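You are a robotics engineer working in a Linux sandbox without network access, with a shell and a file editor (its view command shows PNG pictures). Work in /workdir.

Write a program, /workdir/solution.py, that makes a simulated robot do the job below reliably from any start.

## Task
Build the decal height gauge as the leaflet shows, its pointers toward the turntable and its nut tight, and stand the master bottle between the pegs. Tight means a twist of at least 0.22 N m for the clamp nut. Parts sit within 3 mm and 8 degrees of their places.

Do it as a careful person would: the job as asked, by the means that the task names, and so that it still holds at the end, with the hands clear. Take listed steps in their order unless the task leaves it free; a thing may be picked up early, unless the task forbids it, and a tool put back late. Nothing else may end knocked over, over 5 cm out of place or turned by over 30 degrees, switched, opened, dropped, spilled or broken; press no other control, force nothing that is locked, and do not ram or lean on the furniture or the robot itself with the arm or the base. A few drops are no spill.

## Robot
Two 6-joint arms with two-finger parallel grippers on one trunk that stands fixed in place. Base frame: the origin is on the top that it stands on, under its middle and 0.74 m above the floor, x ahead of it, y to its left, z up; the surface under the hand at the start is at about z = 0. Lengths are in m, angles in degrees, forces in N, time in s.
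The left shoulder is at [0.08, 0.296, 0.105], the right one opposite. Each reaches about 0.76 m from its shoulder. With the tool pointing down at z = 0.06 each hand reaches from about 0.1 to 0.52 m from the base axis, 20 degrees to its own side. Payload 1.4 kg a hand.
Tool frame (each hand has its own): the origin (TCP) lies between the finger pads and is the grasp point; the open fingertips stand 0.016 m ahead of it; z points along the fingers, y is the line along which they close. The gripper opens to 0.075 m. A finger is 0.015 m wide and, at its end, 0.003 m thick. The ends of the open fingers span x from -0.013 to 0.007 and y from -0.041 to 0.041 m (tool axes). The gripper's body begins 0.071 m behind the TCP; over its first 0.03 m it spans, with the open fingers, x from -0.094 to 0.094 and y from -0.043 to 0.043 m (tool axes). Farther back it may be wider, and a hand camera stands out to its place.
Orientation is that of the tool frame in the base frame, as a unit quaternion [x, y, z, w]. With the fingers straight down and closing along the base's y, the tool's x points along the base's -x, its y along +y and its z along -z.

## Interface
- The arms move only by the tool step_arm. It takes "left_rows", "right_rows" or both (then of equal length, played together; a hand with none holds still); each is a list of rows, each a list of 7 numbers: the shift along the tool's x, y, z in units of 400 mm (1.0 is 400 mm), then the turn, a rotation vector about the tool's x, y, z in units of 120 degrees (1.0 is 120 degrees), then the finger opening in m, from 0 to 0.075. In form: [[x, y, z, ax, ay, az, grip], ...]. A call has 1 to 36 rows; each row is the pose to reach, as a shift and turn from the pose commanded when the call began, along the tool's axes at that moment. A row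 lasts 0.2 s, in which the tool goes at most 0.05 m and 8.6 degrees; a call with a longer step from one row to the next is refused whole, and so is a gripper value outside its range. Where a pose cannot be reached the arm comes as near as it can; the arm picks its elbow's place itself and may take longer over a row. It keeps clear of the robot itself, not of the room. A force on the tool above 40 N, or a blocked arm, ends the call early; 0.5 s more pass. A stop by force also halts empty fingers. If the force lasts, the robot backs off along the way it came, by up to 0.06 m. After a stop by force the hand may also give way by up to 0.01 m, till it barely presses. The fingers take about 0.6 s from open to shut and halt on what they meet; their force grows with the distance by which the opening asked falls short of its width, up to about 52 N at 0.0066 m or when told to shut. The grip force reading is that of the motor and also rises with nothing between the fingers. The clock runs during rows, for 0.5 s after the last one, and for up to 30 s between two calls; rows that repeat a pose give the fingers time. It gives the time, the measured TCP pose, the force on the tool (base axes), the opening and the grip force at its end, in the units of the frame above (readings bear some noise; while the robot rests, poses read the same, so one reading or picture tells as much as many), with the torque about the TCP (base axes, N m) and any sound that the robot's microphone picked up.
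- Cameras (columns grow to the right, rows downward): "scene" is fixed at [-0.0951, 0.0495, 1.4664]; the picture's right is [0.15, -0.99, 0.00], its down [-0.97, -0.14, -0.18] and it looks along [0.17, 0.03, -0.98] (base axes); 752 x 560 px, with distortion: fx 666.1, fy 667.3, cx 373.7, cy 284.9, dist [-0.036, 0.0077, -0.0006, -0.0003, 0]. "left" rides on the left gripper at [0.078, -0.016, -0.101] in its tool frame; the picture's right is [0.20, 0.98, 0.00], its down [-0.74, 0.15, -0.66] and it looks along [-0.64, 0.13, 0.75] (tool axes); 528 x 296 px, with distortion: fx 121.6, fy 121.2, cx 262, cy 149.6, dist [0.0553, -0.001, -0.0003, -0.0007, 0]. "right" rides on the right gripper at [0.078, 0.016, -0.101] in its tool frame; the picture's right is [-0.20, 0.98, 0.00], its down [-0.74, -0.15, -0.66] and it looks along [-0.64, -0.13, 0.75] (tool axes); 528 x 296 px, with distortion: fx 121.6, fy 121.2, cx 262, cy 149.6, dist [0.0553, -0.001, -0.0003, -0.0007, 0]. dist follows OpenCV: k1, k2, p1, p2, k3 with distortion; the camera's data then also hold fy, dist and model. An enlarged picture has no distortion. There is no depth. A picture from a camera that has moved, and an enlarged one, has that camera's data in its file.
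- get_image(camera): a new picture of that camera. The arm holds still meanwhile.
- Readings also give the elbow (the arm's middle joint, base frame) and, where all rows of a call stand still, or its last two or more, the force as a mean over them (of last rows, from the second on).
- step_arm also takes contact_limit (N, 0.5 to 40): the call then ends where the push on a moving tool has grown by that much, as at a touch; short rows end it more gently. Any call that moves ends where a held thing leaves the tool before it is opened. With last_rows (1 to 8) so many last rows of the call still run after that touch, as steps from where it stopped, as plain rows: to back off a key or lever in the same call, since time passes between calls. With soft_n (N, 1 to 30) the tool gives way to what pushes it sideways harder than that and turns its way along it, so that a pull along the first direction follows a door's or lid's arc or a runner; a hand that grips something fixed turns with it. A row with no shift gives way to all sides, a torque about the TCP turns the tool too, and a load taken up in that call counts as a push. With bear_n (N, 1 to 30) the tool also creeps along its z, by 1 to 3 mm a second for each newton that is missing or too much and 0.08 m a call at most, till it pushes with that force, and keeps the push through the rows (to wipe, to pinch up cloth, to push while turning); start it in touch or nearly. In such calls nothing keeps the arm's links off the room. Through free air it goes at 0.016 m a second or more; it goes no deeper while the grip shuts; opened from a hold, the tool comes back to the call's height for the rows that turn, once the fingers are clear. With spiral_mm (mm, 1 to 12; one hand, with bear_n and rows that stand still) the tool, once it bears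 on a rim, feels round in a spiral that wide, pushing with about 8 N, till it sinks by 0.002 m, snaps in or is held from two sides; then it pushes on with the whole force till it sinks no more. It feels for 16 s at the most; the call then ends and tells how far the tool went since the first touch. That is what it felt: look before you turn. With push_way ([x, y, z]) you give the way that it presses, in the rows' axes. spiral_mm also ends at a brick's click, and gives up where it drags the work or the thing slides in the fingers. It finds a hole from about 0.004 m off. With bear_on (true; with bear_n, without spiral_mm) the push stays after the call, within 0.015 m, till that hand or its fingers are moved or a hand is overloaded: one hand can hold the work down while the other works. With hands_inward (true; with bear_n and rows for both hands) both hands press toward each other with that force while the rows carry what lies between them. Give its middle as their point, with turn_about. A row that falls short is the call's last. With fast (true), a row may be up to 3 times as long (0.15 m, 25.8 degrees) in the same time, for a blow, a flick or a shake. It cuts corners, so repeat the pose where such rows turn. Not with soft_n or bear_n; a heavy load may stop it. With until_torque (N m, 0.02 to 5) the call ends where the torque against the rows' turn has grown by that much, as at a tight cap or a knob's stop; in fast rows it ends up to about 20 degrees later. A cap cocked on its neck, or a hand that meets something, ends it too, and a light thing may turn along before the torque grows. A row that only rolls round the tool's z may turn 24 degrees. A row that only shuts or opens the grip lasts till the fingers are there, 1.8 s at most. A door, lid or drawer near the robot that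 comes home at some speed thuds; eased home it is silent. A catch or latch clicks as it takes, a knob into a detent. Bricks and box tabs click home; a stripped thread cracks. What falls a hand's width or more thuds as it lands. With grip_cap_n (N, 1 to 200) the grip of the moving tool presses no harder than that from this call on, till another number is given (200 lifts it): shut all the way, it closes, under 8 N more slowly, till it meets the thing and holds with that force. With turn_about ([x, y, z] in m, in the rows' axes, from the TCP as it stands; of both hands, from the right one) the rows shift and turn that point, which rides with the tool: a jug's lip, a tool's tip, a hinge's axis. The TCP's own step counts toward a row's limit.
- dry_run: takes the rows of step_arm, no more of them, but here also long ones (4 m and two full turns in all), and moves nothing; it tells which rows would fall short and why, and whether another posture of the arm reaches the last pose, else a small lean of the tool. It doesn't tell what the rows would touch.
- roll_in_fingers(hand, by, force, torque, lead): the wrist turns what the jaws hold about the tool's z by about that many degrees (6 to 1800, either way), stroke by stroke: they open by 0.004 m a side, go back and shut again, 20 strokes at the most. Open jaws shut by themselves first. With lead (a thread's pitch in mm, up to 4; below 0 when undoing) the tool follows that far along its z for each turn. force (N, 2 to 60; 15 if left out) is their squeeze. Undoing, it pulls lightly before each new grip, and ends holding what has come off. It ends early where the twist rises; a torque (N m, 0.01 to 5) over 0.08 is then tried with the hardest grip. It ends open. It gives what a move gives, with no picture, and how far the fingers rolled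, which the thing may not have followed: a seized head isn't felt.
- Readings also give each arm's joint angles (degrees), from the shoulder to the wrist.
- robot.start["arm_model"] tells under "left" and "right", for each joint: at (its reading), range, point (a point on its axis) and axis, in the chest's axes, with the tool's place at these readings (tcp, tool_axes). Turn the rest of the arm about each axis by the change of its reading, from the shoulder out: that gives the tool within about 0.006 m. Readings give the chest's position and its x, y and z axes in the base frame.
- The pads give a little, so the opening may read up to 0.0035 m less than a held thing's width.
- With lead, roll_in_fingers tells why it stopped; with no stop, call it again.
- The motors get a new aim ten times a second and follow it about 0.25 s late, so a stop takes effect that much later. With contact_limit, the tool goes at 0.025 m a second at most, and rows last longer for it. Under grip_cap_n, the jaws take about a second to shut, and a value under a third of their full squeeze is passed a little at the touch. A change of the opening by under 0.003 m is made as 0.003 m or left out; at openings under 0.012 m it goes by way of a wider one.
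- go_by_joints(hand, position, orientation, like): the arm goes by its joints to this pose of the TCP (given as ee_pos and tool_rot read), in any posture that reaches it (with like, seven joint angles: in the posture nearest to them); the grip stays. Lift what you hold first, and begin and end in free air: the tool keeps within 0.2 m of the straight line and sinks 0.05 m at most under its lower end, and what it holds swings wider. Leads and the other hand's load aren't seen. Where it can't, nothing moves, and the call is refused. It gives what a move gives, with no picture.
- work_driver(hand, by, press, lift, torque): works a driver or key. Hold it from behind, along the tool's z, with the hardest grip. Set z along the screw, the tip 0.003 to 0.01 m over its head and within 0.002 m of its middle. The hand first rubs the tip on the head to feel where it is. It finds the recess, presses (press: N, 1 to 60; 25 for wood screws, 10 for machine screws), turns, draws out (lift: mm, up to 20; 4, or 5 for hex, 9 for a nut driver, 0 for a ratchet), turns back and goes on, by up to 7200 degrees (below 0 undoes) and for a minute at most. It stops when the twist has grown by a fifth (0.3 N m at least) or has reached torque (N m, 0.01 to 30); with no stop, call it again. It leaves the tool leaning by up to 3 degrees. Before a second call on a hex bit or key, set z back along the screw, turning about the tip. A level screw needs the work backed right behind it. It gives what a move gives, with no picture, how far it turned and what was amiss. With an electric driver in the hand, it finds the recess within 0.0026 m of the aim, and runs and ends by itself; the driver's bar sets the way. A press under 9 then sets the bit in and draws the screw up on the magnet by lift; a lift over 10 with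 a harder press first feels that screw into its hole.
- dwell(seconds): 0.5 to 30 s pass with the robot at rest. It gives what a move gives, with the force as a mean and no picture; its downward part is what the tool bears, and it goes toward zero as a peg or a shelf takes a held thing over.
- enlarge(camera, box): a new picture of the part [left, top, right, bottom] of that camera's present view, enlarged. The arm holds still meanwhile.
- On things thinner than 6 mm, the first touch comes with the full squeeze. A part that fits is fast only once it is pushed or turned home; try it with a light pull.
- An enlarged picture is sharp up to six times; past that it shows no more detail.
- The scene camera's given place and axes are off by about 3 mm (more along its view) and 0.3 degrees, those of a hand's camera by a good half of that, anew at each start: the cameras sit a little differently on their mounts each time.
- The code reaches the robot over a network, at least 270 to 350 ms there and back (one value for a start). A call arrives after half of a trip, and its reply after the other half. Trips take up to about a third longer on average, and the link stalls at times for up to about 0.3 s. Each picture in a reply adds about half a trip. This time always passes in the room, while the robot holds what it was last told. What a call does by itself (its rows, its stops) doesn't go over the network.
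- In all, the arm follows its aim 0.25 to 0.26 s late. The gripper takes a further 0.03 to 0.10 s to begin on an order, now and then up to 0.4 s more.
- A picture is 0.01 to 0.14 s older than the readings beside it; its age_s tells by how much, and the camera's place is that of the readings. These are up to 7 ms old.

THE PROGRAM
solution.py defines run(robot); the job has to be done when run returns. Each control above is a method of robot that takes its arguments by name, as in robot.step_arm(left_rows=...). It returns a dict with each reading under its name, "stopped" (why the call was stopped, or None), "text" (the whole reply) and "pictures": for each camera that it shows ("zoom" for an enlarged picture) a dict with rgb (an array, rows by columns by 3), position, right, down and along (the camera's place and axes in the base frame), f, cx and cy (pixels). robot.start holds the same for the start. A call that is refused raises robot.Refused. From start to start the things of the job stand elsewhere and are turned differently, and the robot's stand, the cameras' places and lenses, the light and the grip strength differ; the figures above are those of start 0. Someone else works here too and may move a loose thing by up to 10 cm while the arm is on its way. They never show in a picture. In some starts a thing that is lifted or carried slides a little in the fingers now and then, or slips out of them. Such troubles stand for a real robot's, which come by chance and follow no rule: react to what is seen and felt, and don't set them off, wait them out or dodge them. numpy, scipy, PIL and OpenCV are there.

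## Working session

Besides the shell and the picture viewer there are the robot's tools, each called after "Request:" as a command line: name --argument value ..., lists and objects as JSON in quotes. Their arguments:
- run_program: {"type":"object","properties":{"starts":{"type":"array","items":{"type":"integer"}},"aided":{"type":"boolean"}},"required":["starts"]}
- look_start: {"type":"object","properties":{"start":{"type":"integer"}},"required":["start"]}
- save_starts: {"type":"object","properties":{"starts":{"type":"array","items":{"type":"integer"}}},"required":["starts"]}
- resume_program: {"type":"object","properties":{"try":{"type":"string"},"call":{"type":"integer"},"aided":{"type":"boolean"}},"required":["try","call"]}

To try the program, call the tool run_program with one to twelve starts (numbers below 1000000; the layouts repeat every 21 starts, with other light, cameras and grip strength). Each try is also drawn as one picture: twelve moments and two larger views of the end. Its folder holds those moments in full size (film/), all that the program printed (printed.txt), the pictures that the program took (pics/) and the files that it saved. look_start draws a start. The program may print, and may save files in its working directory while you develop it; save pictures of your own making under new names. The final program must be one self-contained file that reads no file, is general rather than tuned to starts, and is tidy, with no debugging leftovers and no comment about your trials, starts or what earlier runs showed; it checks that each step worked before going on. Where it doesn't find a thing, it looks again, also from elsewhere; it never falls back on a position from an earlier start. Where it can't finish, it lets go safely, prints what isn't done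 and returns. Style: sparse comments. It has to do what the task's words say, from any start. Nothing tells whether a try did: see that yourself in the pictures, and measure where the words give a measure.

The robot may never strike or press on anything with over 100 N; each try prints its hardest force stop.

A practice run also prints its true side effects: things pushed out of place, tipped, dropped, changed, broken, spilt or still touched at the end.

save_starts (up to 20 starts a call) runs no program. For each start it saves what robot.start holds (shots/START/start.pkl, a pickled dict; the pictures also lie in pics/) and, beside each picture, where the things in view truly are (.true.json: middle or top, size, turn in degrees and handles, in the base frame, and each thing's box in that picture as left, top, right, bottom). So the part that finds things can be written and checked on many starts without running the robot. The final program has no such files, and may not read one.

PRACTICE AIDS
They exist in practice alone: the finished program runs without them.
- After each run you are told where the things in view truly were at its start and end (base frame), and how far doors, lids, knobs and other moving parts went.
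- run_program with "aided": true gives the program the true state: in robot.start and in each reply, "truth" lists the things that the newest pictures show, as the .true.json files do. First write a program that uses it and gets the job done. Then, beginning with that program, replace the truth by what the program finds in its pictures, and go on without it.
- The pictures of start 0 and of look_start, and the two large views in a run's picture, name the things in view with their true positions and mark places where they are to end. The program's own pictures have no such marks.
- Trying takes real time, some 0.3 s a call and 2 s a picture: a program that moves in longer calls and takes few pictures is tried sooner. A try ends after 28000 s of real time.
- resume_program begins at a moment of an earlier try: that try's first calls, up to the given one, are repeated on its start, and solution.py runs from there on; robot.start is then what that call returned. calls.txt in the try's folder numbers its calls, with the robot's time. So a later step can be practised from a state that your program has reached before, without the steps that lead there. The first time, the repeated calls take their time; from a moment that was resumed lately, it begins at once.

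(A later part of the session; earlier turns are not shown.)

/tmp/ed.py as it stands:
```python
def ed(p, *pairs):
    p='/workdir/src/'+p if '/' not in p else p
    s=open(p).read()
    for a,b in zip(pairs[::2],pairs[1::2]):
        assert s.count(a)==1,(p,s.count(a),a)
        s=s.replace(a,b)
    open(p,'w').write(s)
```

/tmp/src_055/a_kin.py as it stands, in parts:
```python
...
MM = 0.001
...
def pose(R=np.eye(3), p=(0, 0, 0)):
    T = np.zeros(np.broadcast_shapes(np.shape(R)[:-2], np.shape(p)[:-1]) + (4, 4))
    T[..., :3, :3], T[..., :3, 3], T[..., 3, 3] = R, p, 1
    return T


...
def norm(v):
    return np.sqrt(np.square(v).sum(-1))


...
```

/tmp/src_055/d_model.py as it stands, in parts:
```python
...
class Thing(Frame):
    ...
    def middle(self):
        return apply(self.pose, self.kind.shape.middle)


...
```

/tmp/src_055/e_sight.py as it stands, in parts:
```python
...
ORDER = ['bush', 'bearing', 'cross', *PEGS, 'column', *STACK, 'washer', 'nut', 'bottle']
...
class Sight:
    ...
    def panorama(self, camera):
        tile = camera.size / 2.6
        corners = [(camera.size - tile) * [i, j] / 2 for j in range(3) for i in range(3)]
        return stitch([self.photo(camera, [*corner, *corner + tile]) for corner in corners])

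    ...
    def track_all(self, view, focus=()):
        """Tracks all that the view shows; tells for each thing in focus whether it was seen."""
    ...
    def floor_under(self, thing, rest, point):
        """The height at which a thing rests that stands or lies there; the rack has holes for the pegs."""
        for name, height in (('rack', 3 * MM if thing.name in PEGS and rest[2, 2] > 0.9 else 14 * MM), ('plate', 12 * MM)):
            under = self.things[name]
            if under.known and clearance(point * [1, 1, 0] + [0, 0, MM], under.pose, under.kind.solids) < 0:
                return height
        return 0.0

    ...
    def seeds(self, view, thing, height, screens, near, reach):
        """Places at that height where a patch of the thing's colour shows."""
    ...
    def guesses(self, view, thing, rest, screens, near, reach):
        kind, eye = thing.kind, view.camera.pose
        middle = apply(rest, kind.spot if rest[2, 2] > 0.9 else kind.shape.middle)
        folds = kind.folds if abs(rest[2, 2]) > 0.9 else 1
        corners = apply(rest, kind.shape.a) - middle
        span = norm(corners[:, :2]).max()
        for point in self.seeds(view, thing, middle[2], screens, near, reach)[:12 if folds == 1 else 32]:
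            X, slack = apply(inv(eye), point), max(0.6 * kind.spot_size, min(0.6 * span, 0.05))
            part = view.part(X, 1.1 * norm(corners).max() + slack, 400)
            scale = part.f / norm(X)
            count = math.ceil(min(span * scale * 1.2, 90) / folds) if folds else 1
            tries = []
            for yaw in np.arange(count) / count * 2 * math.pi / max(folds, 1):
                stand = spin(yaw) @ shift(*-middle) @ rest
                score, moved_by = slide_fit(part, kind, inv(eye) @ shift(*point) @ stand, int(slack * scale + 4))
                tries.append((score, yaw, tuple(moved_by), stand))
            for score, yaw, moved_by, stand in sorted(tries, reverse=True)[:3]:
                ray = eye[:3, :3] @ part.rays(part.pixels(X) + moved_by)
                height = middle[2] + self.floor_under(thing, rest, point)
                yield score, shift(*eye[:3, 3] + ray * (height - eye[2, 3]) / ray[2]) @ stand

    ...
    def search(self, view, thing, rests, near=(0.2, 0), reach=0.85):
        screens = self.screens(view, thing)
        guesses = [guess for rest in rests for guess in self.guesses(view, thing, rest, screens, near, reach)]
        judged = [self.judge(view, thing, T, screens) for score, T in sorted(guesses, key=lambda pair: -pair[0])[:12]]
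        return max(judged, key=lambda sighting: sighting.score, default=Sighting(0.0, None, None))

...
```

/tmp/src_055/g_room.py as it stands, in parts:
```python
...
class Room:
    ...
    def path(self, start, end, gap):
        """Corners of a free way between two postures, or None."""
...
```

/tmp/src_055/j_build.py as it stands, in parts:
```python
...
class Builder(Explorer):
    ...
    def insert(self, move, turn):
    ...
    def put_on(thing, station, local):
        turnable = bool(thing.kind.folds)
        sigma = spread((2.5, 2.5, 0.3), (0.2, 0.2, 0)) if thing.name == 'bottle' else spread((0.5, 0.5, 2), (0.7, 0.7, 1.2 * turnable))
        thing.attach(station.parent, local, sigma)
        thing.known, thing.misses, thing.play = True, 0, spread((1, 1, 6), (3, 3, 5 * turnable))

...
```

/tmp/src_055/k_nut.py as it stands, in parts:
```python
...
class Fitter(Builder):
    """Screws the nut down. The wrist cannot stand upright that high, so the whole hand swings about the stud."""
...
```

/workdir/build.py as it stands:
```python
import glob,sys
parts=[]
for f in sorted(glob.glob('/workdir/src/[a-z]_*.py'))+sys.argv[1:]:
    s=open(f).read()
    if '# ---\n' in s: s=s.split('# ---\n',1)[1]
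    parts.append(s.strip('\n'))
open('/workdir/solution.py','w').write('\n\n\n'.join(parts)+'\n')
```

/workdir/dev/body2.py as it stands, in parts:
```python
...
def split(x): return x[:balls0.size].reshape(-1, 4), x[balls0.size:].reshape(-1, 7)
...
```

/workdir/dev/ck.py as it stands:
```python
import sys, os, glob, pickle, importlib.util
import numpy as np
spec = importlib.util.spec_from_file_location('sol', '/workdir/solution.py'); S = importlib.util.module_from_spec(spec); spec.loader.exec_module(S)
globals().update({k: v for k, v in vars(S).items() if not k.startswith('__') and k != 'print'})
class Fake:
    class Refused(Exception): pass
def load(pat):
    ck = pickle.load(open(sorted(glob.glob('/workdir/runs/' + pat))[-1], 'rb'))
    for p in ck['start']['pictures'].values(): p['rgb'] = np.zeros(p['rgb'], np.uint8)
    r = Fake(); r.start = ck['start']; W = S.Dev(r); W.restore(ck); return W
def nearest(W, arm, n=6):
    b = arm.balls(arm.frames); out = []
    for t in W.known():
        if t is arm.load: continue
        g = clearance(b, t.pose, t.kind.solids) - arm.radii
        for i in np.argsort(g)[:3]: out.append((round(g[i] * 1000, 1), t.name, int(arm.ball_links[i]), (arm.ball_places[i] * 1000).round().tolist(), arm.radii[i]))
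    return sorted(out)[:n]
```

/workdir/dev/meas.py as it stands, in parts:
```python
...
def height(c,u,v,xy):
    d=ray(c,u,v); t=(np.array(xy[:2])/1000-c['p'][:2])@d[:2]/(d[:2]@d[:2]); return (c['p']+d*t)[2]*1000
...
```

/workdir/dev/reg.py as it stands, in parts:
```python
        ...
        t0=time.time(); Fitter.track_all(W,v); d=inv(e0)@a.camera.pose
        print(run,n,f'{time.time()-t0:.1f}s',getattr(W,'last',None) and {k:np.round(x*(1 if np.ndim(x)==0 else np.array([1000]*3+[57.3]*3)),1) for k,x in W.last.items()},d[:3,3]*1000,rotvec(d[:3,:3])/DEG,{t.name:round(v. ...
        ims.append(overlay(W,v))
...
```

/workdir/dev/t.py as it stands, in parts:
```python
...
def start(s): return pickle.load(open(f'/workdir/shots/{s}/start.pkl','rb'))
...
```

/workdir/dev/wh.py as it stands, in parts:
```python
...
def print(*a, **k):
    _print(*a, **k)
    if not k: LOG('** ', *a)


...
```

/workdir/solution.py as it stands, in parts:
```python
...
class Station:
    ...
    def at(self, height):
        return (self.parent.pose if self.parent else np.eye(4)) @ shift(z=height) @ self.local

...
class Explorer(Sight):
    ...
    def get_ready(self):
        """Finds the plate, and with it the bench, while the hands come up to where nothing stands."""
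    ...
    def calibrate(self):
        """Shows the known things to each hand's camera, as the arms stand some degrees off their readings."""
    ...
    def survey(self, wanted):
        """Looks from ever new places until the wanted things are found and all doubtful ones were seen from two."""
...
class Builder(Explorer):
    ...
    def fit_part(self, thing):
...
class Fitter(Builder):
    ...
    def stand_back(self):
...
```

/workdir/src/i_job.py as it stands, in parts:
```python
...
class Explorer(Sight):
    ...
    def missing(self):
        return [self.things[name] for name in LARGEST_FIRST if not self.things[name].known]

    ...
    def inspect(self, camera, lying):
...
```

```bash
cd /workdir && python - <<'EOF'
import sys
sys.path.insert(0,'/tmp')
from ed import ed
ed('e_sight.py', """        for point in self.seeds(view, thing, middle[2], screens, near, reach)[:12 if folds == 1 else 32]:
""", """        points = list(self.seeds(view, thing, middle[2], screens, near, reach)[:12 if folds == 1 else 32])
        if thing.trace is not None and self.plate.known:
            # A part that got lost may lie on the plate, whose top hides the places at the bench's height.
            raised = self.seeds(view, thing, middle[2] + 12 * MM, screens, self.plate.middle[:2], 0.12)
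            points += [point for point in raised if self.floor_under(thing, rest, point)
                       and np.abs(point[:2] - near).max() < reach + kind.spot_size][:6]
        for point in points:
""")
EOF
python build.py; rm -rf __pycache__; ls runs/055_start3025/pics | head -40 | tr '\n' ' '; cat runs/055_start3025/pics/$(ls runs/055_start3025/pics | grep zoom.json | head -1); grep -n "def hide" -A25 src/c_vision.py; grep -n "trace" src/*.py | grep -v np.trace
```

```text
000_left.json 000_left.png 000_right.json 000_right.png 000_scene.json 000_scene.png 001_zoom.json 001_zoom.png 002_zoom.json 002_zoom.png 003_zoom.json 003_zoom.png 004_zoom.json 004_zoom.png 005_zoom.json 005_zoom.png 006_zoom.json 006_zoom.png 007_zoom.json 007_zoom.png 008_zoom.json 008_zoom.png 009_zoom.json 009_zoom.png 015_zoom.json 015_zoom.png 017_zoom.json 017_zoom.png 018_zoom.json 018_zoom.png 019_zoom.json 019_zoom.png 020_zoom.json 020_zoom.png 021_zoom.json 021_zoom.png 022_zoom.json 022_zoom.png 023_zoom.json 023_zoom.png {"position": [-0.3379, -0.6558, 1.0105], "right": [0.767, -0.6417, 0.0], "down": [-0.3986, -0.4765, -0.7836], "along": [0.5028, 0.601, -0.6212], "f": 1847.8, "cx": 968.2, "cy": 737.2, "age_s": 0.03}46:    def hide(self, X):
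47-        out = self.crossed(X, self.centres, self.radii).any(1)
48-        for k in np.flatnonzero(self.crossed(X, self.middles, self.sizes).any(0)):
49-            out[~out] = hidden(X[~out], *self.shapes[k])
50-        return out
51-
52-
53-# Hue (degrees, or None for a grey), least and most saturation, least and most shade; all against the bench top.
54-COLOURS = {'blue': (133, 0.2, 0.6, -1, 0.3), 'wood': (305, 0.22, 0.45, -0.6, 0.2), 'red': (358, 0.35, 2, -1.4, 0.2),
55-           'bronze': (299, 0.26, 0.7, -1.2, -0.25), 'yellow': (283, 0.4, 2, -0.9, 0.4), 'orange': (322, 0.42, 2, -1.1, 0.3),
56-           'green': (216, 0.38, 2, -1.2, 0.1), 'purple': (63, 0.28, 2, -1.1, 0.3),
57-           'white': (None, 0, 0.085, -0.45, 1), 'steel': (None, 0, 0.075, -0.6, 0.6), 'black': (None, 0, 0.09, -2, -0.5),
58-           'mirror': (None, 0, 0.092, -0.6, 0.6)}
59-
60-
61-def within(value, low, high, soft):
62-    return np.clip(np.minimum(value - low, high - value) / soft + 1, 0, 1)
63-
64-
65-def likeness(logs, colour):
66-    """How much like the colour each pixel is, from the logarithms of its red, green and blue over the bench top's."""
67-    red, blue = (logs[..., k] - logs[..., 1] - 0.09 for k in (0, 2))
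68-    hue, *limits = COLOURS[colour]
69-    like = within(np.hypot(red, blue), *limits[:2], 0.1 if hue else 0.03) * within(logs.mean(-1), *limits[2:], 0.15)
70-    if hue:
71-        like *= within(wrap(np.arctan2(blue, red) / DEG - hue, 360), -9, 9, 8)
src/d_model.py:69:        self.trace = None  # Where it was lost.
src/e_sight.py:208:        if thing.trace is not None and self.plate.known:
src/i_job.py:160:                if not thing.known and thing.trace is not None:
src/i_job.py:161:                    points = cells[np.argsort(norm(cells - thing.trace))[:len(cells) * (turn - 1) // 12]]
src/i_job.py:199:        thing.known, thing.trace = False, np.array([*near[:2], 0.02])
src/i_job.py:202:            X = apply(inv(camera.pose), thing.trace)
src/i_job.py:204:                view = self.glance(camera, thing.trace, reach - 0.01 + thing.kind.shape.radius)
src/j_build.py:356:        due = thing.trace is not None and thing.name == next((name for name in ORDER if not self.things[name].placed), None)
```

```bash
cd /workdir/dev && cat > op.py <<'EOF'
from ck import *
import json, cv2, time
run='/workdir/runs/055_start3025/pics/'
r=Fake(); r.start=pickle.load(open('/workdir/shots/3025/start.pkl','rb'))
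sp=np.array(r.start['pictures']['scene']['position'])
js=sorted(glob.glob(run+'*_zoom.json'),key=lambda p:int(os.path.basename(p).split('_')[0]))
sc=[(int(os.path.basename(p).split('_')[0]),p,json.load(open(p))) for p in js]; sc=[x for x in sc if norm(np.array(x[2]['position'])-sp)<1e-3]
first=sc[0][2]; heads=[i for i,x in enumerate(sc) if abs(x[2]['cx']-first['cx'])<0.2 and abs(x[2]['cy']-first['cy'])<0.2 and abs(x[2]['f']-first['f'])<0.2]
print([sc[i][0] for i in heads])
Q=[]
def enlarge(camera,box):
    n,p,j=Q.pop(0); return {'pictures':{'zoom':dict(j,rgb=cv2.imread(p[:-4]+'png')[...,::-1].copy())}}
r.enlarge=enlarge
W=Fitter(r); Q[:]=sc[:9]; W.inspect(W.scene,0)
for a in W.arms: a.balls=lambda F,a=a: np.zeros((len(a.radii),3))-5; a.finger_poses=lambda: []
Q[:]=sc[heads[2]:heads[2]+9]; v0=W.inspect(W.scene,0)
print('missing',[t.name for t in W.missing()], 'plate', W.plate.pose[:3,3]*1000)
# false positives on the bare plate
for t in map(W.things.get,ORDER):
    if t.name in ('peg 2','peg 3','peg 4'): continue
    t.trace=np.zeros(3); k=t.known; t.known=False; out=[]
    for rests in (t.kind.rests[:1],t.kind.rests[1:]):
        s=W.search(v0,t,rests,W.plate.middle[:2],0.07) if rests else None
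        out.append(s and s.pose is not None and (round(s.score,2),(s.pose[:3,3]*1000).round().tolist()))
    t.known=k; t.trace=None; print('  bare',t.name,out)
bush=W.things['bush']; W.put_on(bush,W.seats['bush'],W.seats['bush'].local); bush.placed=True
b=W.things['bearing']
for h in [h for h in heads if sc[h][0]>150][:6]:
    Q[:]=sc[h:h+9]; v=W.panorama(W.scene); b.known=False; W.track_all(v)
    for tr in (None,np.zeros(3)):
        b.trace=tr; b.known=False; t0=time.time(); s=W.search(v,b,b.kind.rests[:1])
        print(sc[h][0],'new' if tr is not None else 'old',round(s.score,2),s.pose is not None and s.pose[:3,3]*1000,f'{time.time()-t0:.1f}s')
EOF
OMP_NUM_THREADS=1 PYTHONDONTWRITEBYTECODE=1 PYTHONPATH=.:$PYTHONPATH timeout 200 python op.py 2>&1 | tail -50
```

```text
[1, 15, 81, 166, 198, 229, 260, 290, 320, 351, 381, 411, 442, 472, 502, 535, 565, 594, 624]
missing ['green pointer', 'green spacer', 'purple spacer', 'cross', 'nut', 'column'] plate [ 2.93688251e+02  2.37382303e+02 -2.60762667e-05]
  bare bush [False, False]
  bare bearing [False, False]
  bare cross [False, None]
  bare peg 1 [(np.float32(0.0), [357.0, 202.0, 12.0]), (np.float32(0.0), [215.0, 291.0, 7.0])]
  bare column [(np.float32(0.06), [371.0, 217.0, 12.0]), (np.float32(0.14), [221.0, 114.0, 16.0])]
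  bare yellow spacer [False, False]
  bare yellow pointer [False, False]
  bare green spacer [False, False]
  bare green pointer [False, False]
  bare orange spacer [False, False]
  bare orange pointer [False, False]
  bare purple spacer [False, False]
  bare purple pointer [False, False]
  bare washer [False, False]
  bare nut [False, False]
  bare bottle [False, False]
166 old 0.19 [ 3.29405925e+02 -3.32206387e+02 -6.07153217e-14] 0.3s
166 new 0.67 [315.18063894 333.44181596  12.        ] 0.3s
198 old 0.21 [ 1.11820266e+02 -2.23568482e+02 -6.07153217e-14] 0.4s
198 new 0.66 [315.21781424 333.4563349   12.        ] 0.4s
229 old 0.27 [ 2.24416158e+02  7.69326568e+02 -6.07153217e-14] 0.4s
229 new 0.28 [318.80004437 312.64380686  12.        ] 0.4s
260 old 0.2 [ 4.06779994e+02  7.21360981e+02 -6.07153217e-14] 0.4s
260 new 0.2 [ 4.06779994e+02  7.21360981e+02 -6.07153217e-14] 0.4s
290 old 0.22 [ 6.26499897e+02  7.04489961e+02 -6.07153217e-14] 0.4s
290 new 0.22 [ 6.26499897e+02  7.04489961e+02 -6.07153217e-14] 0.4s
320 old 0.24 [ 2.45380617e+02  7.76969410e+02 -6.07153217e-14] 0.3s
320 new 0.66 [315.21009395 333.48077513  12.        ] 0.3s
```

```bash
cd /workdir && cp solution.py /tmp/solution_056.py && cp -r src /tmp/src_056 && cat > dev/wp.py <<'EOF'
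def run(robot):
    W = Fitter(robot)
    try:
        W.get_ready()
        bush = W.things['bush']
        W.put_on(bush, W.seats['bush'], W.seats['bush'].local)
        bush.placed, bush.witness = True, None
        W.things['bearing'].trace = np.array([*W.seats['bearing'].at(0)[:2, 3], 0.02])
        W.calibrate()
        W.survey([W.things[name] for name in ORDER + ['leaflet']])
        print('bearing at', W.things['bearing'].known, W.things['bearing'].pose[:3, 3])
        W.fit_part(W.things['bearing'])
        print('bearing placed', W.things['bearing'].placed)
    except (Trouble, Defeat) as trouble:
        print(trouble)
    W.stand_back()
EOF
python build.py dev/wp.py
```

```text
(no output)
```

Request:
resume_program --try "055_start3025" --call 142

```text
start 3025: the program crashed; ended at 238 s after 0 calls; force stops 0; side effects: none; picture: runs/057_start3025/film.png
truly, at the start (base frame, m): bronze bush middle [0.297, 0.68, 0.011], turned 120.0 degrees; thrust bearing middle [0.314, 0.411, 0.006], turned -20.0 degrees; turntable cross middle [0.084, 0.478, 0.007], turned 120.0 degrees; centring peg middle [0.334, 0.645, 0.014], turned -82.0 degrees; centring peg middle [0.38, 0.558, 0.017], turned -90.0 degrees; centring peg middle [0.38, 0.513, 0.017], turned -90.0 degrees; centring peg middle [0.38, 0.468, 0.017], turned -90.0 degrees; square column middle [0.319, -0.187, 0.103], turned 83.0 degrees; yellow spacer middle [0.419, 0.18, 0.008], turned 5.0 degrees; yellow pointer middle [0.266, -0.016, 0.006], turned -173.0 degrees; green spacer middle [0.377, -0.196, 0.014], turned 34.0 degrees; green pointer middle [0.363, -0.121, 0.006], turned 179.0 degrees; orange spacer middle [0.158, 0.092, 0.023], turned 17.0 degrees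; orange pointer middle [0.268, 0.046, 0.006], turned -161.0 degrees; purple spacer middle [0.468, -0.155, 0.01], turned -17.0 degrees; purple pointer middle [0.373, -0.061, 0.006], turned -166.0 degrees
truly, at the end (base frame, m): bronze bush middle [0.295, 0.27, 0.023], turned 60.0 degrees; thrust bearing middle [0.316, 0.324, 0.018], turned -34.0 degrees; turntable cross middle [0.084, 0.478, 0.007], turned 120.0 degrees; centring peg middle [0.334, 0.645, 0.014], turned -82.0 degrees; centring peg middle [0.38, 0.558, 0.017], turned -90.0 degrees; centring peg middle [0.38, 0.513, 0.017], turned -90.0 degrees; centring peg middle [0.38, 0.468, 0.017], turned -90.0 degrees; square column middle [0.319, -0.187, 0.103], turned 83.0 degrees; yellow spacer middle [0.419, 0.18, 0.008], turned 5.0 degrees; yellow pointer middle [0.266, -0.016, 0.006], turned -173.0 degrees; green spacer middle [0.377, -0.196, 0.014], turned 34.0 degrees; green pointer middle [0.363, -0.121, 0.006], turned 179.0 degrees; orange spacer middle [0.158, 0.092, 0.023], turned 17.0 degrees; orange pointer middle [0.268, 0.046, 0.006], turned -161.0 degrees; purple spacer middle [0.468, -0.155, 0.01], turned -17.0 degrees; purple pointer middle [0.373, -0.061, 0.006], turned -166.0 degrees
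Traceback (most recent call last):
  File "solution.py", line 2629, in run
    W = Fitter(robot)
  File "solution.py", line 1991, in __init__
    super().__init__(robot)
    ~~~~~~~~~~~~~~~~^^^^^^^
  File "solution.py", line 1762, in __init__
    super().__init__(robot, Arm)
    ~~~~~~~~~~~~~~~~^^^^^^^^^^^^
  File "solution.py", line 897, in __init__
    self.arms = [make_arm(self.belief, hand, robot) for hand in SIDE]
                 ~~~~~~~~^^^^^^^^^^^^^^^^^^^^^^^^^^
  File "solution.py", line 1205, in __init__
    super().__init__(belief, hand, robot.start)
    ~~~~~~~~~~~~~~~~^^^^^^^^^^^^^^^^^^^^^^^^^^^
  File "solution.py", line 815, in __init__
    self.camera = Camera(belief, hand, self, start['pictures'][hand], self.read_pose(start),
                                             ~~~~~~~~~~~~~~~~~^^^^^^
KeyError: 'left'
```

```bash
cd /workdir; ls; cat dev/wp.py; cat build.py; ls shots/3025 2>/dev/null; wc -l src/*.py
```

```text
build.py
dev
pics
runs
shots
solution.py
src
start0
def run(robot):
    W = Fitter(robot)
    try:
        W.get_ready()
        bush = W.things['bush']
        W.put_on(bush, W.seats['bush'], W.seats['bush'].local)
        bush.placed, bush.witness = True, None
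        W.things['bearing'].trace = np.array([*W.seats['bearing'].at(0)[:2, 3], 0.02])
        W.calibrate()
        W.survey([W.things[name] for name in ORDER + ['leaflet']])
        print('bearing at', W.things['bearing'].known, W.things['bearing'].pose[:3, 3])
        W.fit_part(W.things['bearing'])
        print('bearing placed', W.things['bearing'].placed)
    except (Trouble, Defeat) as trouble:
        print(trouble)
    W.stand_back()
import glob,sys
parts=[]
for f in sorted(glob.glob('/workdir/src/[a-z]_*.py'))+sys.argv[1:]:
    s=open(f).read()
    if '# ---\n' in s: s=s.split('# ---\n',1)[1]
    parts.append(s.strip('\n'))
open('/workdir/solution.py','w').write('\n\n\n'.join(parts)+'\n')
pics
start.pkl
   146 src/a_kin.py
   181 src/b_shapes.py
   342 src/c_vision.py
   208 src/d_model.py
   288 src/e_sight.py
   182 src/f_arm.py
   159 src/g_room.py
   245 src/h_plan.py
   216 src/i_job.py
   513 src/j_build.py
   145 src/k_nut.py
  2625 total
```

```bash
cd /workdir; grep -n "robot.start\|\.start\b" src/*.py; sed -n 1,80p src/f_arm.py; sed -n 1,70p src/g_room.py
```

```text
src/e_sight.py:21:        self.scene = Camera(self.belief, 'scene', None, robot.start['pictures']['scene'], np.eye(4),
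src/f_arm.py:40:        super().__init__(belief, hand, robot.start)
src/f_arm.py:41:        self.robot, self.other, self.reply = robot, None, robot.start
from e_sight import *
# ---
OPEN = 0.075
PAD = np.array([-0.002, 0, 0.008])  # Where the pads hold a part, in the tool's frame.
# The robot keeps clear of itself by rough shapes: balls under a forearm and about a hand, and boxes for a hand.
KEEL = np.array([(80, 0, 20, 55), (160, 0, 40, 52)]) * MM
FIST = np.array([(-40, 0, -60, 75), (0, 0, -20, 55)]) * MM
MITTEN = np.array([box(-8, -1, -43, 43, -100, 4), box(-85, 1, -56, 56, -74, -55), box(63, 90, -27, -10, -113, -107)]) * MM
MOUNTS = np.array([(77, side * 300 + y, 44, 31) for side in (1, -1) for y in range(-87, 88, 29)]) * MM
FEET = np.array([box(-10, 95, y - 88, y + 88, 0, 57) for y in (300, -300)] + [drum(54, 0, 46), drum(44, 0, 104)]) * ([MM] * 6 + [1])


def between(A, B, shares):
    turn = rotvec(B[:3, :3] @ A[:3, :3].T)
    return np.array([pose(rot(turn * s) @ A[:3, :3], A[:3, 3] + (B[:3, 3] - A[:3, 3]) * s) for s in shares])


def effort(path):
    """For each step of a joint path, the share of a row that it takes."""
    T = links(path)[:, 5]
    turn = np.arccos(np.clip(((T[1:, :3, :3] * T[:-1, :3, :3]).sum((1, 2)) - 1) / 2, -1, 1))
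    return np.max([norm(np.diff(T[:, :3, 3], axis=0)) / 0.04, turn / (7 * DEG),
                   np.abs(np.diff(path, axis=0)).max(1) / (8 * DEG)], 0)


def paced(path, pace=1.0):
    """Rows along a joint path that start and stop gently."""
    done = np.concatenate([[0], np.cumsum(effort(path) + 1e-9)]) / pace
    count = math.ceil(done[-1] + 1.8)
    speed = np.minimum(np.minimum(np.arange(1, count + 1), np.arange(count, 0, -1)) / 2.8, 1)
    return np.stack([np.interp(np.cumsum(speed) / speed.sum() * done[-1], done, joint) for joint in path.T], 1)


class Arm(ArmModel):
    """Moves an arm. Its joints stick, so fine moves shake their aims by about as much as they lag."""
    SHAKE = np.array([1, 1, -1, 1, -1, 1])
    STIFFNESS = np.array([80, 80, 65, 10, 10, 10])

    def __init__(self, belief, hand, robot):
        super().__init__(belief, hand, robot.start)
        self.robot, self.other, self.reply = robot, None, robot.start
        self.aim, self.droop, self.sure = self.q.copy(), np.array([0, 0.2, 0.2, 0, 0, 0]) * DEG, False
        self.grip, self.load, self.span = OPEN, None, 0.0
        self.parked, self.exit, self.shunned = False, None, []

    @property
    def angles(self):
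        return self.q + self.offsets(self.q, self.lean)

    def slack(self, q):
        """How far the joints lag behind their aims; they stick the harder the more they carry."""
        return ([0.3, 0.35, 0.3, 0.7, 0.7, 0.75] + np.abs(self.loads(q)) * [0, 0.12, 0.13, 0.15, 0.15, 0]) * DEG

    def give(self, q):
        """How far the joints yield to each newton that the fingers carry."""
        frames = links(q)
        return -jacobian(frames, apply(frames[5], PAD))[2] / self.STIFFNESS

    @property
    def resting(self):
        """The readings at which the present aim would leave the arm if nothing held it back."""
        return self.aim + self.droop + self.payload * self.give(self.q)

    @property
    def goal(self):
        return self.resting + self.offsets(self.resting, 0)

    @property
    def aimed_pose(self):
        return self.root.pose @ links(self.goal)[5]

    @property
    def holds(self):
        """Whether the jaws stand at the width that they should have met."""
        leeway = max(2.5 * MM, self.span / 8)
        return -min(leeway + 2 * MM, self.span / 2) < self.gap - self.span < leeway

    def hull(self, frames):
        """Balls that the other arm keeps clear of, from the mount to the hand: centres and radii."""
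        big = self.radii > 0.015
from f_arm import *
# ---
class Room:
    """All that one arm must keep clear of."""
    MARGIN = 0.018

    def __init__(self, sight, arm, ceiling=0.0, alone=False, without=()):
        self.arm, self.ceiling, self.dice = arm, ceiling, sight.dice
        self.things = [(thing, thing.pose, thing.middle) for thing in sight.known() if thing not in (arm.load, *without)]
        self.walls = inv(sight.plate.pose)
        self.other = np.column_stack(arm.other.hull(arm.other.frames))[:3 if alone else None]
        self.balls = np.vstack([POST[:-2], self.other])
        self.margins = np.where(arm.ball_links == 5, 3 * MM, 9 * MM)

    def to_things(self, points, radii, lowered=0.0):
        least = np.minimum(points[..., 2] - radii - self.ceiling + lowered, 0.06)
        seen = apply(self.walls, points)
        least = np.minimum(least, np.minimum(BENCH[1, 0] - seen[..., 0], seen[..., 1] - BENCH[0, 1]) - radii - 0.006)
        radii = np.broadcast_to(radii, least.shape)
        flat, low, high = points.reshape(-1, 3), points.min((0, 1)) - 0.1, points.max((0, 1)) + 0.1
        for thing, T, middle in self.things:
            size = thing.kind.shape.radius
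            if (middle > low - size).all() and (middle < high + size).all():
                near = (np.square(flat - middle).sum(1).reshape(least.shape) < np.square(radii + size + 0.03))
                gaps = clearance(points[near], T, thing.kind.solids) - radii[near] - thing.vague
                least[near] = np.minimum(least[near], gaps)
        return least.min(1)

    @staticmethod
    def to_balls(points, radii, centres, sizes):
        square = np.square(points).sum(-1)[..., None] + np.square(centres).sum(-1)[..., None, :]
        square -= 2 * points @ np.swapaxes(centres, -1, -2)
        return (np.sqrt(np.maximum(square, 0)) - sizes - radii[:, None]).min((1, 2))

    def apart(self, frames, balls):
        """The room between some balls and the arm above its mount."""
        centres, radii = self.arm.hull(frames)
        return self.to_balls(centres[:, 3:-2], radii[3:-2], balls[:, :3], balls[:, 3])

    def gaps(self, angles, gap, load=None, coarse=False):
        """For each posture the least room about the arm, its fingers at that gap and the points that they hold."""
        arm, link = self.arm, self.arm.ball_links
        frames = arm.root.pose @ links(angles)
        balls, radii = arm.balls(frames), arm.radii + self.margins
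        finger = FINGER_POINTS[::3 if coarse else 1] + np.broadcast_to(gap, len(angles))[:, None, None] * EY / 2
        held = [] if load is None else [np.broadcast_to(load, (len(angles), *load.shape))]
        tips = apply(frames[:, 5], np.hstack([finger, finger * [1, -1, 1], *held]))
        high = balls[:, link > 1], radii[link > 1]
        hand = np.hstack([balls[:, link > 3], tips[:, ::5]]), np.append(radii[link > 3], 0 * tips[0, ::5, 0] + 0.008)
        upper = balls[:, link == 1], radii[link == 1], self.ceiling
        return np.min([self.to_things(*high), self.to_things(*upper), self.to_things(tips, 0.0),
                       (clearance(balls[:, link == 5], np.eye(4), FEET[:2]) - arm.radii[link == 5]).min(1),
                       (clearance(hand[0], np.eye(4), FEET[2:]) - hand[1]).min(1) + 0.003,
                       self.to_balls(*high, POST[:-2, :3], POST[:-2, 3]), self.apart(frames, self.other),
                       self.to_balls(*hand, self.balls[:, :3], self.balls[:, 3]) + 0.003,
                       self.to_balls(*hand, balls[:, link < 2], arm.radii[link < 2]) + 0.008,
                       self.to_balls(hand[0][:, 4:], hand[1][4:], balls[:, link == 2], arm.radii[link == 2]) + 0.02,
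                       # At a straight elbow, or with the wrist over the shoulder, the robot may change its posture.
                       0.25 * (angles[:, 2] + 72 * DEG), norm(frames[:, 4, :2, 3] - frames[:, 0, :2, 3]) - 0.07], 0)

    def to_body(self, angles):
        """The room between hand and body as the robot itself reckons it; it refuses postures with none."""
        arm, body, own = self.arm, np.vstack([POST, MOUNTS, self.other]), self.arm.ball_links < 2
        frames, mitten = arm.origin @ links(angles - arm.belief.x[arm.zeros]), MITTEN * [1, arm.side, 1, 1, 1, 1, 1]
        return np.minimum((clearance(body[:, :3], frames[:, 5], mitten) - body[:, 3]).min(1),
                          (clearance(arm.balls(frames)[:, own], frames[:, 5], mitten) - arm.radii[own] - 0.003).min(1))

    def unease(self, angles):
        """The cost of postures: near their joints' ends, stretched, near the robot's body, or like ones that failed."""
        swing, elbow, yaw, roll = np.abs(angles[:, 0]), angles[:, 2], np.abs(angles[:, 4]), np.abs(angles[:, 5])
```

```bash
cd /workdir; cat src/i_job.py; sed -n 95,145p src/k_nut.py; diff -r /tmp/src_055 src
```

```text
from h_plan import *
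# ---
LARGEST_FIRST = ['plate', 'leaflet', 'bottle', 'rack', 'holder', *STACK[1::2], *STACK[::2], 'bush', 'cross', 'nut',
                 'bearing', 'washer', 'column', *PEGS]


class Explorer(Sight):
    """Moves the arms about to see things."""

    def __init__(self, robot):
        super().__init__(robot, Arm)
        self.arms[0].other, self.arms[1].other = self.arms[::-1]

    def missing(self):
        return [self.things[name] for name in LARGEST_FIRST if not self.things[name].known]

    def doubtful(self):
        return [thing for thing in self.known() if thing.witness is not None]

    def room(self, arm):
        """An arm's room; whatever has not been found for sure may stand anywhere."""
        unsure = self.missing() + self.doubtful()
        return Room(self, arm, max((thing.kind.height for thing in unsure if thing.name != 'holder'), default=0))

    def travel(self, arm, angles, grip=None):
        gap = arm.gap if grip is None else max(arm.gap, grip)
        corners = self.room(arm).path(arm.angles, angles, gap) if arm.leeway(angles) > -DEG else None
        if corners is None:
            raise Trouble(f'no free way for the {arm.hand} arm')
        legs = [np.linspace(a, b, 25) for a, b in zip(corners, corners[1:])]
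        if not arm.follow(legs, grip, 0.4 if arm.load is self.things['bottle'] else 1.0):
            way = np.vstack(legs)
            off = norm(way - arm.angles)
            if off.min() < 25 * DEG and (arm.holds or not arm.load):
                arm.follow([np.vstack([arm.angles, way[off.argmin()::-1]])])
            raise Trouble(f'the {arm.hand} arm was stopped on its way')
        if not arm.sure:
            arm.take_aim()

    def raise_hand(self, arm, height):
        """Takes a hand straight up, leaning it only as far as its wrist needs to."""
        T, side, lean, path = links(arm.aim)[5], turns(2, arm.aim[0])[:, 1], 0.0, [arm.aim]
        for z in np.linspace(T[2, 3], max(T[2, 3], height - arm.origin[2, 3]), 11)[1:]:
            while lean < 1.5:
                q = solve_joints(pose(rot(-lean * side) @ T[:3, :3], (*T[:2, 3], z)))
                if q[3] < max(84 * DEG, arm.aim[3] + 1e-3):
                    path.append(q)
                    break
                lean += 0.5 * DEG
        arm.play(paced(np.array(path), 0.7))
        arm.take_aim()

    def bench_cells(self):
        cells = apply(self.plate.pose, ground(BENCH.mean(0), (BENCH[1] - BENCH[0]) / 2 - 0.015, 0.03, 0.015).reshape(-1, 3))
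        reach = np.array([norm(cells - arm.origin[:3, 3]) for arm in self.arms]).min(0)
        cells = cells[(reach < 0.75) & (reach > 0.11) & (norm(cells) > 0.06)]
        for thing in self.known():
            if thing.name in ('leaflet', 'bottle'):
                cells = cells[clearance(cells, thing.pose, thing.kind.solids) > 0.005]
        return cells

    def in_sight(self, view, points):
        X = apply(inv(view.camera.pose), points)
        seen = view.shows(X) & (norm(X) < 1.7 * MM * view.f * (1 if view.camera is self.scene else 0.9))
        screens = self.screens(view)
        screens.radii = screens.radii + 0.012
        seen[seen] = ~screens.hide(X[seen])
        return seen

    def viewpoint(self, room, points, hand_worth, busy=None):
        """Free postures that leave most of the points open to the scene camera, or show them to the hand's."""
        arm, eye = room.arm, self.scene.pose[:3, 3]
        tries = self.dice.uniform(*np.array([(-110, -28, -45, 15, -35, -100), (110, 30, 30, 82, 35, 100)]) * DEG, (1000, 6))
        if not hand_worth:
            tries[:, 4:] = 0
        tries = tries[room.gaps(tries, OPEN, None, True) > 0.028]
        if busy is not None and len(tries):
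            apart = np.minimum(room.apart(arm.root.pose @ links(tries), busy), 0.08)
            tries = tries[apart > apart.max() - 0.008]
        tries = tries[:120]
        frames = arm.root.pose @ links(tries)
        X, big = points - eye, arm.radii > 0.018
        fixed = Screens([(thing.kind.shape, shift(*-eye) @ thing.pose) for thing in self.known() if thing.kind.height > 0.1],
                        room.balls[:, :3] - eye, room.balls[:, 3])
        clear, worth = ~fixed.hide(X), []
        for F, balls, angles in zip(frames, arm.balls(frames), tries):
            gain = 1.0 * (clear & ~Screens.crossed(X, balls[big] - eye, arm.radii[big] + 0.02).any(1))
            Y = apply(inv(F[5] @ arm.camera.local), points)
            behind_hand = (np.abs(Y[:, 0]) < 0.7 * Y[:, 2]) & (Y[:, 1] > 0)
            shown = (np.abs(Y[:, :2]) < Y[:, 2:] * [1.4, 0.85]).all(1) & (norm(Y) < 0.5) & ~behind_hand
            crowding = max(0.0, 0.3 - F[5, 1, 3] * arm.side) + max(0.0, 0.25 - norm(F[5, :3, 3] - self.plate.middle))
            worth.append(np.maximum(gain, hand_worth * shown).mean() - 0.02 * abs(angles[0]) - crowding * (not hand_worth))
        return tries[np.argsort(worth)[::-1][:4]]

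    def go_to_any(self, arm, postures):
        for angles in postures:
            try:
                self.travel(arm, angles)
                return True
            except Trouble:
                continue
        return False

    def inspect(self, camera, lying):
        view = self.panorama(camera)
        self.track_all(view)
        if self.plate.known and not self.things['bush'].placed and self.way_round(view, self.plate.pose) < 0:
            self.plate.rest = self.plate.rest @ spin(math.pi)
        if camera.bench is None:
            self.learn_bench(view)
        for thing in map(self.things.get, LARGEST_FIRST if camera.bench is not None else ()):
            like_paper = thing.kind.colour in ('white', 'steel', 'mirror') and not self.things['leaflet'].known
            if not thing.known and not like_paper and (self.plate.known or thing is self.plate):
                if 0 < self.find(view, thing, lying) < (0.65 if stands(thing.pose) else 0.75) and thing.name in ORDER:
                    thing.witness = camera.pose[:3, 3]
        return view

    def get_ready(self):
        """Finds the plate, and with it the bench, while the hands come up to where nothing stands."""
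        self.inspect(self.scene, 0)
        for arm in self.arms:
            if not self.plate.known:
                self.inspect(arm.camera, 0)
            self.raise_hand(arm, 0.31)
        self.inspect(self.scene, 0)
        for swing, roll in itertools.product((0, 35, -35), (100, 0, -100)):
            for arm in self.arms:
                if not self.plate.known:
                    posture = np.array([swing * arm.side, -22, -10, 80, 0, roll * arm.side]) * DEG
                    arm.follow([np.linspace(arm.angles, posture, 20)], contact_limit=12)
                    self.inspect(arm.camera, 0)
            if not self.plate.known:
                self.inspect(self.scene, 0)
        if not self.plate.known:
            raise Defeat('the base plate is nowhere to be seen')

    def calibrate(self):
        """Shows the known things to each hand's camera, as the arms stand some degrees off their readings."""
        for turn in range(2):
            for arm in self.arms:
                points = [thing.middle for thing in self.known()] + list(apply(self.plate.pose, self.plate.kind.shape.skin[::16]))
                self.go_to_any(arm, self.viewpoint(self.room(arm), np.array(points), 10.0))
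                self.inspect(arm.camera, 0)
                self.park(arm)

    def survey(self, wanted):
        """Looks from ever new places until the wanted things are found and all doubtful ones were seen from two."""
        cells = self.bench_cells()
        unseen = np.ones(len(cells), bool)
        for turn in range(8):
            found = all(thing.known for thing in wanted)
            if found and (turn > 3 or not self.doubtful()):
                break
            if unseen.mean() < 0.02:
                unseen[:] = True
            for thing in self.missing() if turn == 4 else ():
                thing.refuted = []
            points = np.array([thing.middle for thing in self.doubtful()]) if found else cells[unseen]
            for thing in wanted if turn in (2, 3) else ():
                if not thing.known and thing.trace is not None:
                    points = cells[np.argsort(norm(cells - thing.trace))[:len(cells) * (turn - 1) // 12]]
            for arm in self.arms:
                self.go_to_any(arm, self.viewpoint(self.room(arm), points, 2.0 if found or turn > 1 else 0.5))
            for camera in (self.scene, *(arm.camera for arm in self.arms)):
                if self.missing() or self.doubtful():
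                    view = self.inspect(camera, 0.62 if turn < 1 else 0.52)
                    unseen &= ~self.in_sight(view, cells) | (turn > 1 and camera is self.scene)
        for thing in self.doubtful():
            thing.witness = None

    def park(self, arm, postures=()):
        """Takes an arm out of the scene camera's way and out of that of the other arm in these postures."""
        room, other = self.room(arm), arm.other
        busy = np.vstack([np.column_stack(other.hull(other.root.pose @ links(angles)))
                          for angles in (other.angles, *postures) if np.isfinite(angles).all()])
        clear = min(room.gaps(arm.angles[None], OPEN, None, True)[0], room.apart(arm.frames[None], busy)[0] - 0.02) > 0.02
        if arm.parked and clear:
            return
        points = [thing.middle + [0, 0, 0.03] for thing in self.known() if thing.name in ORDER and not thing.placed]
        points += list(apply(self.plate.pose, [(x, 0, z) for x in (-0.07, 0.04) for z in (0.04, 0.1, 0.16, 0.22)]))
        arm.parked = self.go_to_any(arm, self.viewpoint(room, np.array(points), 0, busy))
        if len(postures) and not (arm.parked or clear):
            raise Trouble(f'the {arm.hand} arm cannot get out of the way')

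    def glance(self, camera, point, radius):
        """A picture of all within the radius of a point."""
        X = apply(inv(camera.pose), point)
        zoom = camera.size[1] / camera.focal[1] / 2 * max(X[2], 0) ** 2 / norm(X) / radius
        return self.photo(camera, camera.box(point, np.clip(zoom, 1.25, 6)))

    def look(self, arm, focus, point, radius):
        view = self.glance(arm.camera, point, radius)
        if not arm.load:
            self.track_fingers(view, arm)
        return self.track_all(view, focus)

    def look_for(self, thing, near):
        """Searches about a place for a thing that is not where it was."""
        thing.known, thing.trace = False, np.array([*near[:2], 0.02])
        hands = [arm.camera for arm in self.arms]
        for camera, reach in [*zip(hands, (0.03, 0.03)), *zip((self.scene, *hands), (0.14, 0.14, 0.14))]:
            X = apply(inv(camera.pose), thing.trace)
            if camera is self.scene or norm(X) < min(0.17 + 2 * reach, 1.6 * X[2]):
                view = self.glance(camera, thing.trace, reach - 0.01 + thing.kind.shape.radius)
                self.track_all(view)
                if camera.bench is None:
                    self.learn_bench(view)
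                if camera.bench is not None and self.find(view, thing, 0.6, near[:2], reach):
                    return

    def catch_up(self):
        """Finds the things again that the last pictures have missed; tells whether any had moved."""
        missed = [(thing, thing.middle) for thing in self.known() if thing.misses]
        for thing, place in missed:
            self.look_for(thing, place)
        return any(not thing.known or norm(thing.middle - place) > 0.008 for thing, place in missed)
                return self.tighten()
            except Trouble as trouble:
                print(trouble)
                for arm in self.arms:
                    if arm.exit is not None:
                        arm.set_grip(NUT_GAP)
                        self.leave(arm)
        raise Defeat('the nut could not be tightened')

    def stand_bottle(self):
        bottle = self.things['bottle']
        for allowed in (2.1, 2.4, 2.7, 3.0):
            self.fit_part(bottle)
            if self.off_middle(bottle) < allowed * MM:
                return
            bottle.placed = False
        raise Defeat('the bottle stands off the middle of the cross')

    def build(self):
        if not self.plate.known:
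            self.get_ready()
            self.calibrate()
            self.survey([self.things[name] for name in ORDER + ['leaflet']])
        for name in ORDER[:-1]:
            if not self.things[name].placed:
                self.fit_part(self.things[name])
        if not self.tight:
            self.clamp()
        self.stand_bottle()

    def stand_back(self):
        for arm in self.arms:
            try:
                self.leave(arm)
                if arm.load:
                    self.put_down(arm)
            except Trouble as trouble:
                print(trouble)
            if not arm.load and self.plate.known:
                self.park(arm)


def run(robot):
    fitter = Fitter(robot)
    try:
        fitter.build()
    except (Trouble, Defeat, robot.Refused) as trouble:
        print(trouble)
    fitter.stand_back()
    undone = [name for name in ORDER if not fitter.things[name].placed] + ['tightening the nut'] * (not fitter.tight)
    print('not done: ' + ', '.join(undone) if undone else 'done')
diff -r /tmp/src_055/e_sight.py src/e_sight.py
207c207,213
<         for point in self.seeds(view, thing, middle[2], screens, near, reach)[:12 if folds == 1 else 32]:
---
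>         points = list(self.seeds(view, thing, middle[2], screens, near, reach)[:12 if folds == 1 else 32])
>         if thing.trace is not None and self.plate.known:
>             # A part that got lost may lie on the plate, whose top hides the places at the bench's height.
>             raised = self.seeds(view, thing, middle[2] + 12 * MM, screens, self.plate.middle[:2], 0.12)
>             points += [point for point in raised if self.floor_under(thing, rest, point)
>                        and np.abs(point[:2] - near).max() < reach + kind.spot_size][:6]
>         for point in points:
```

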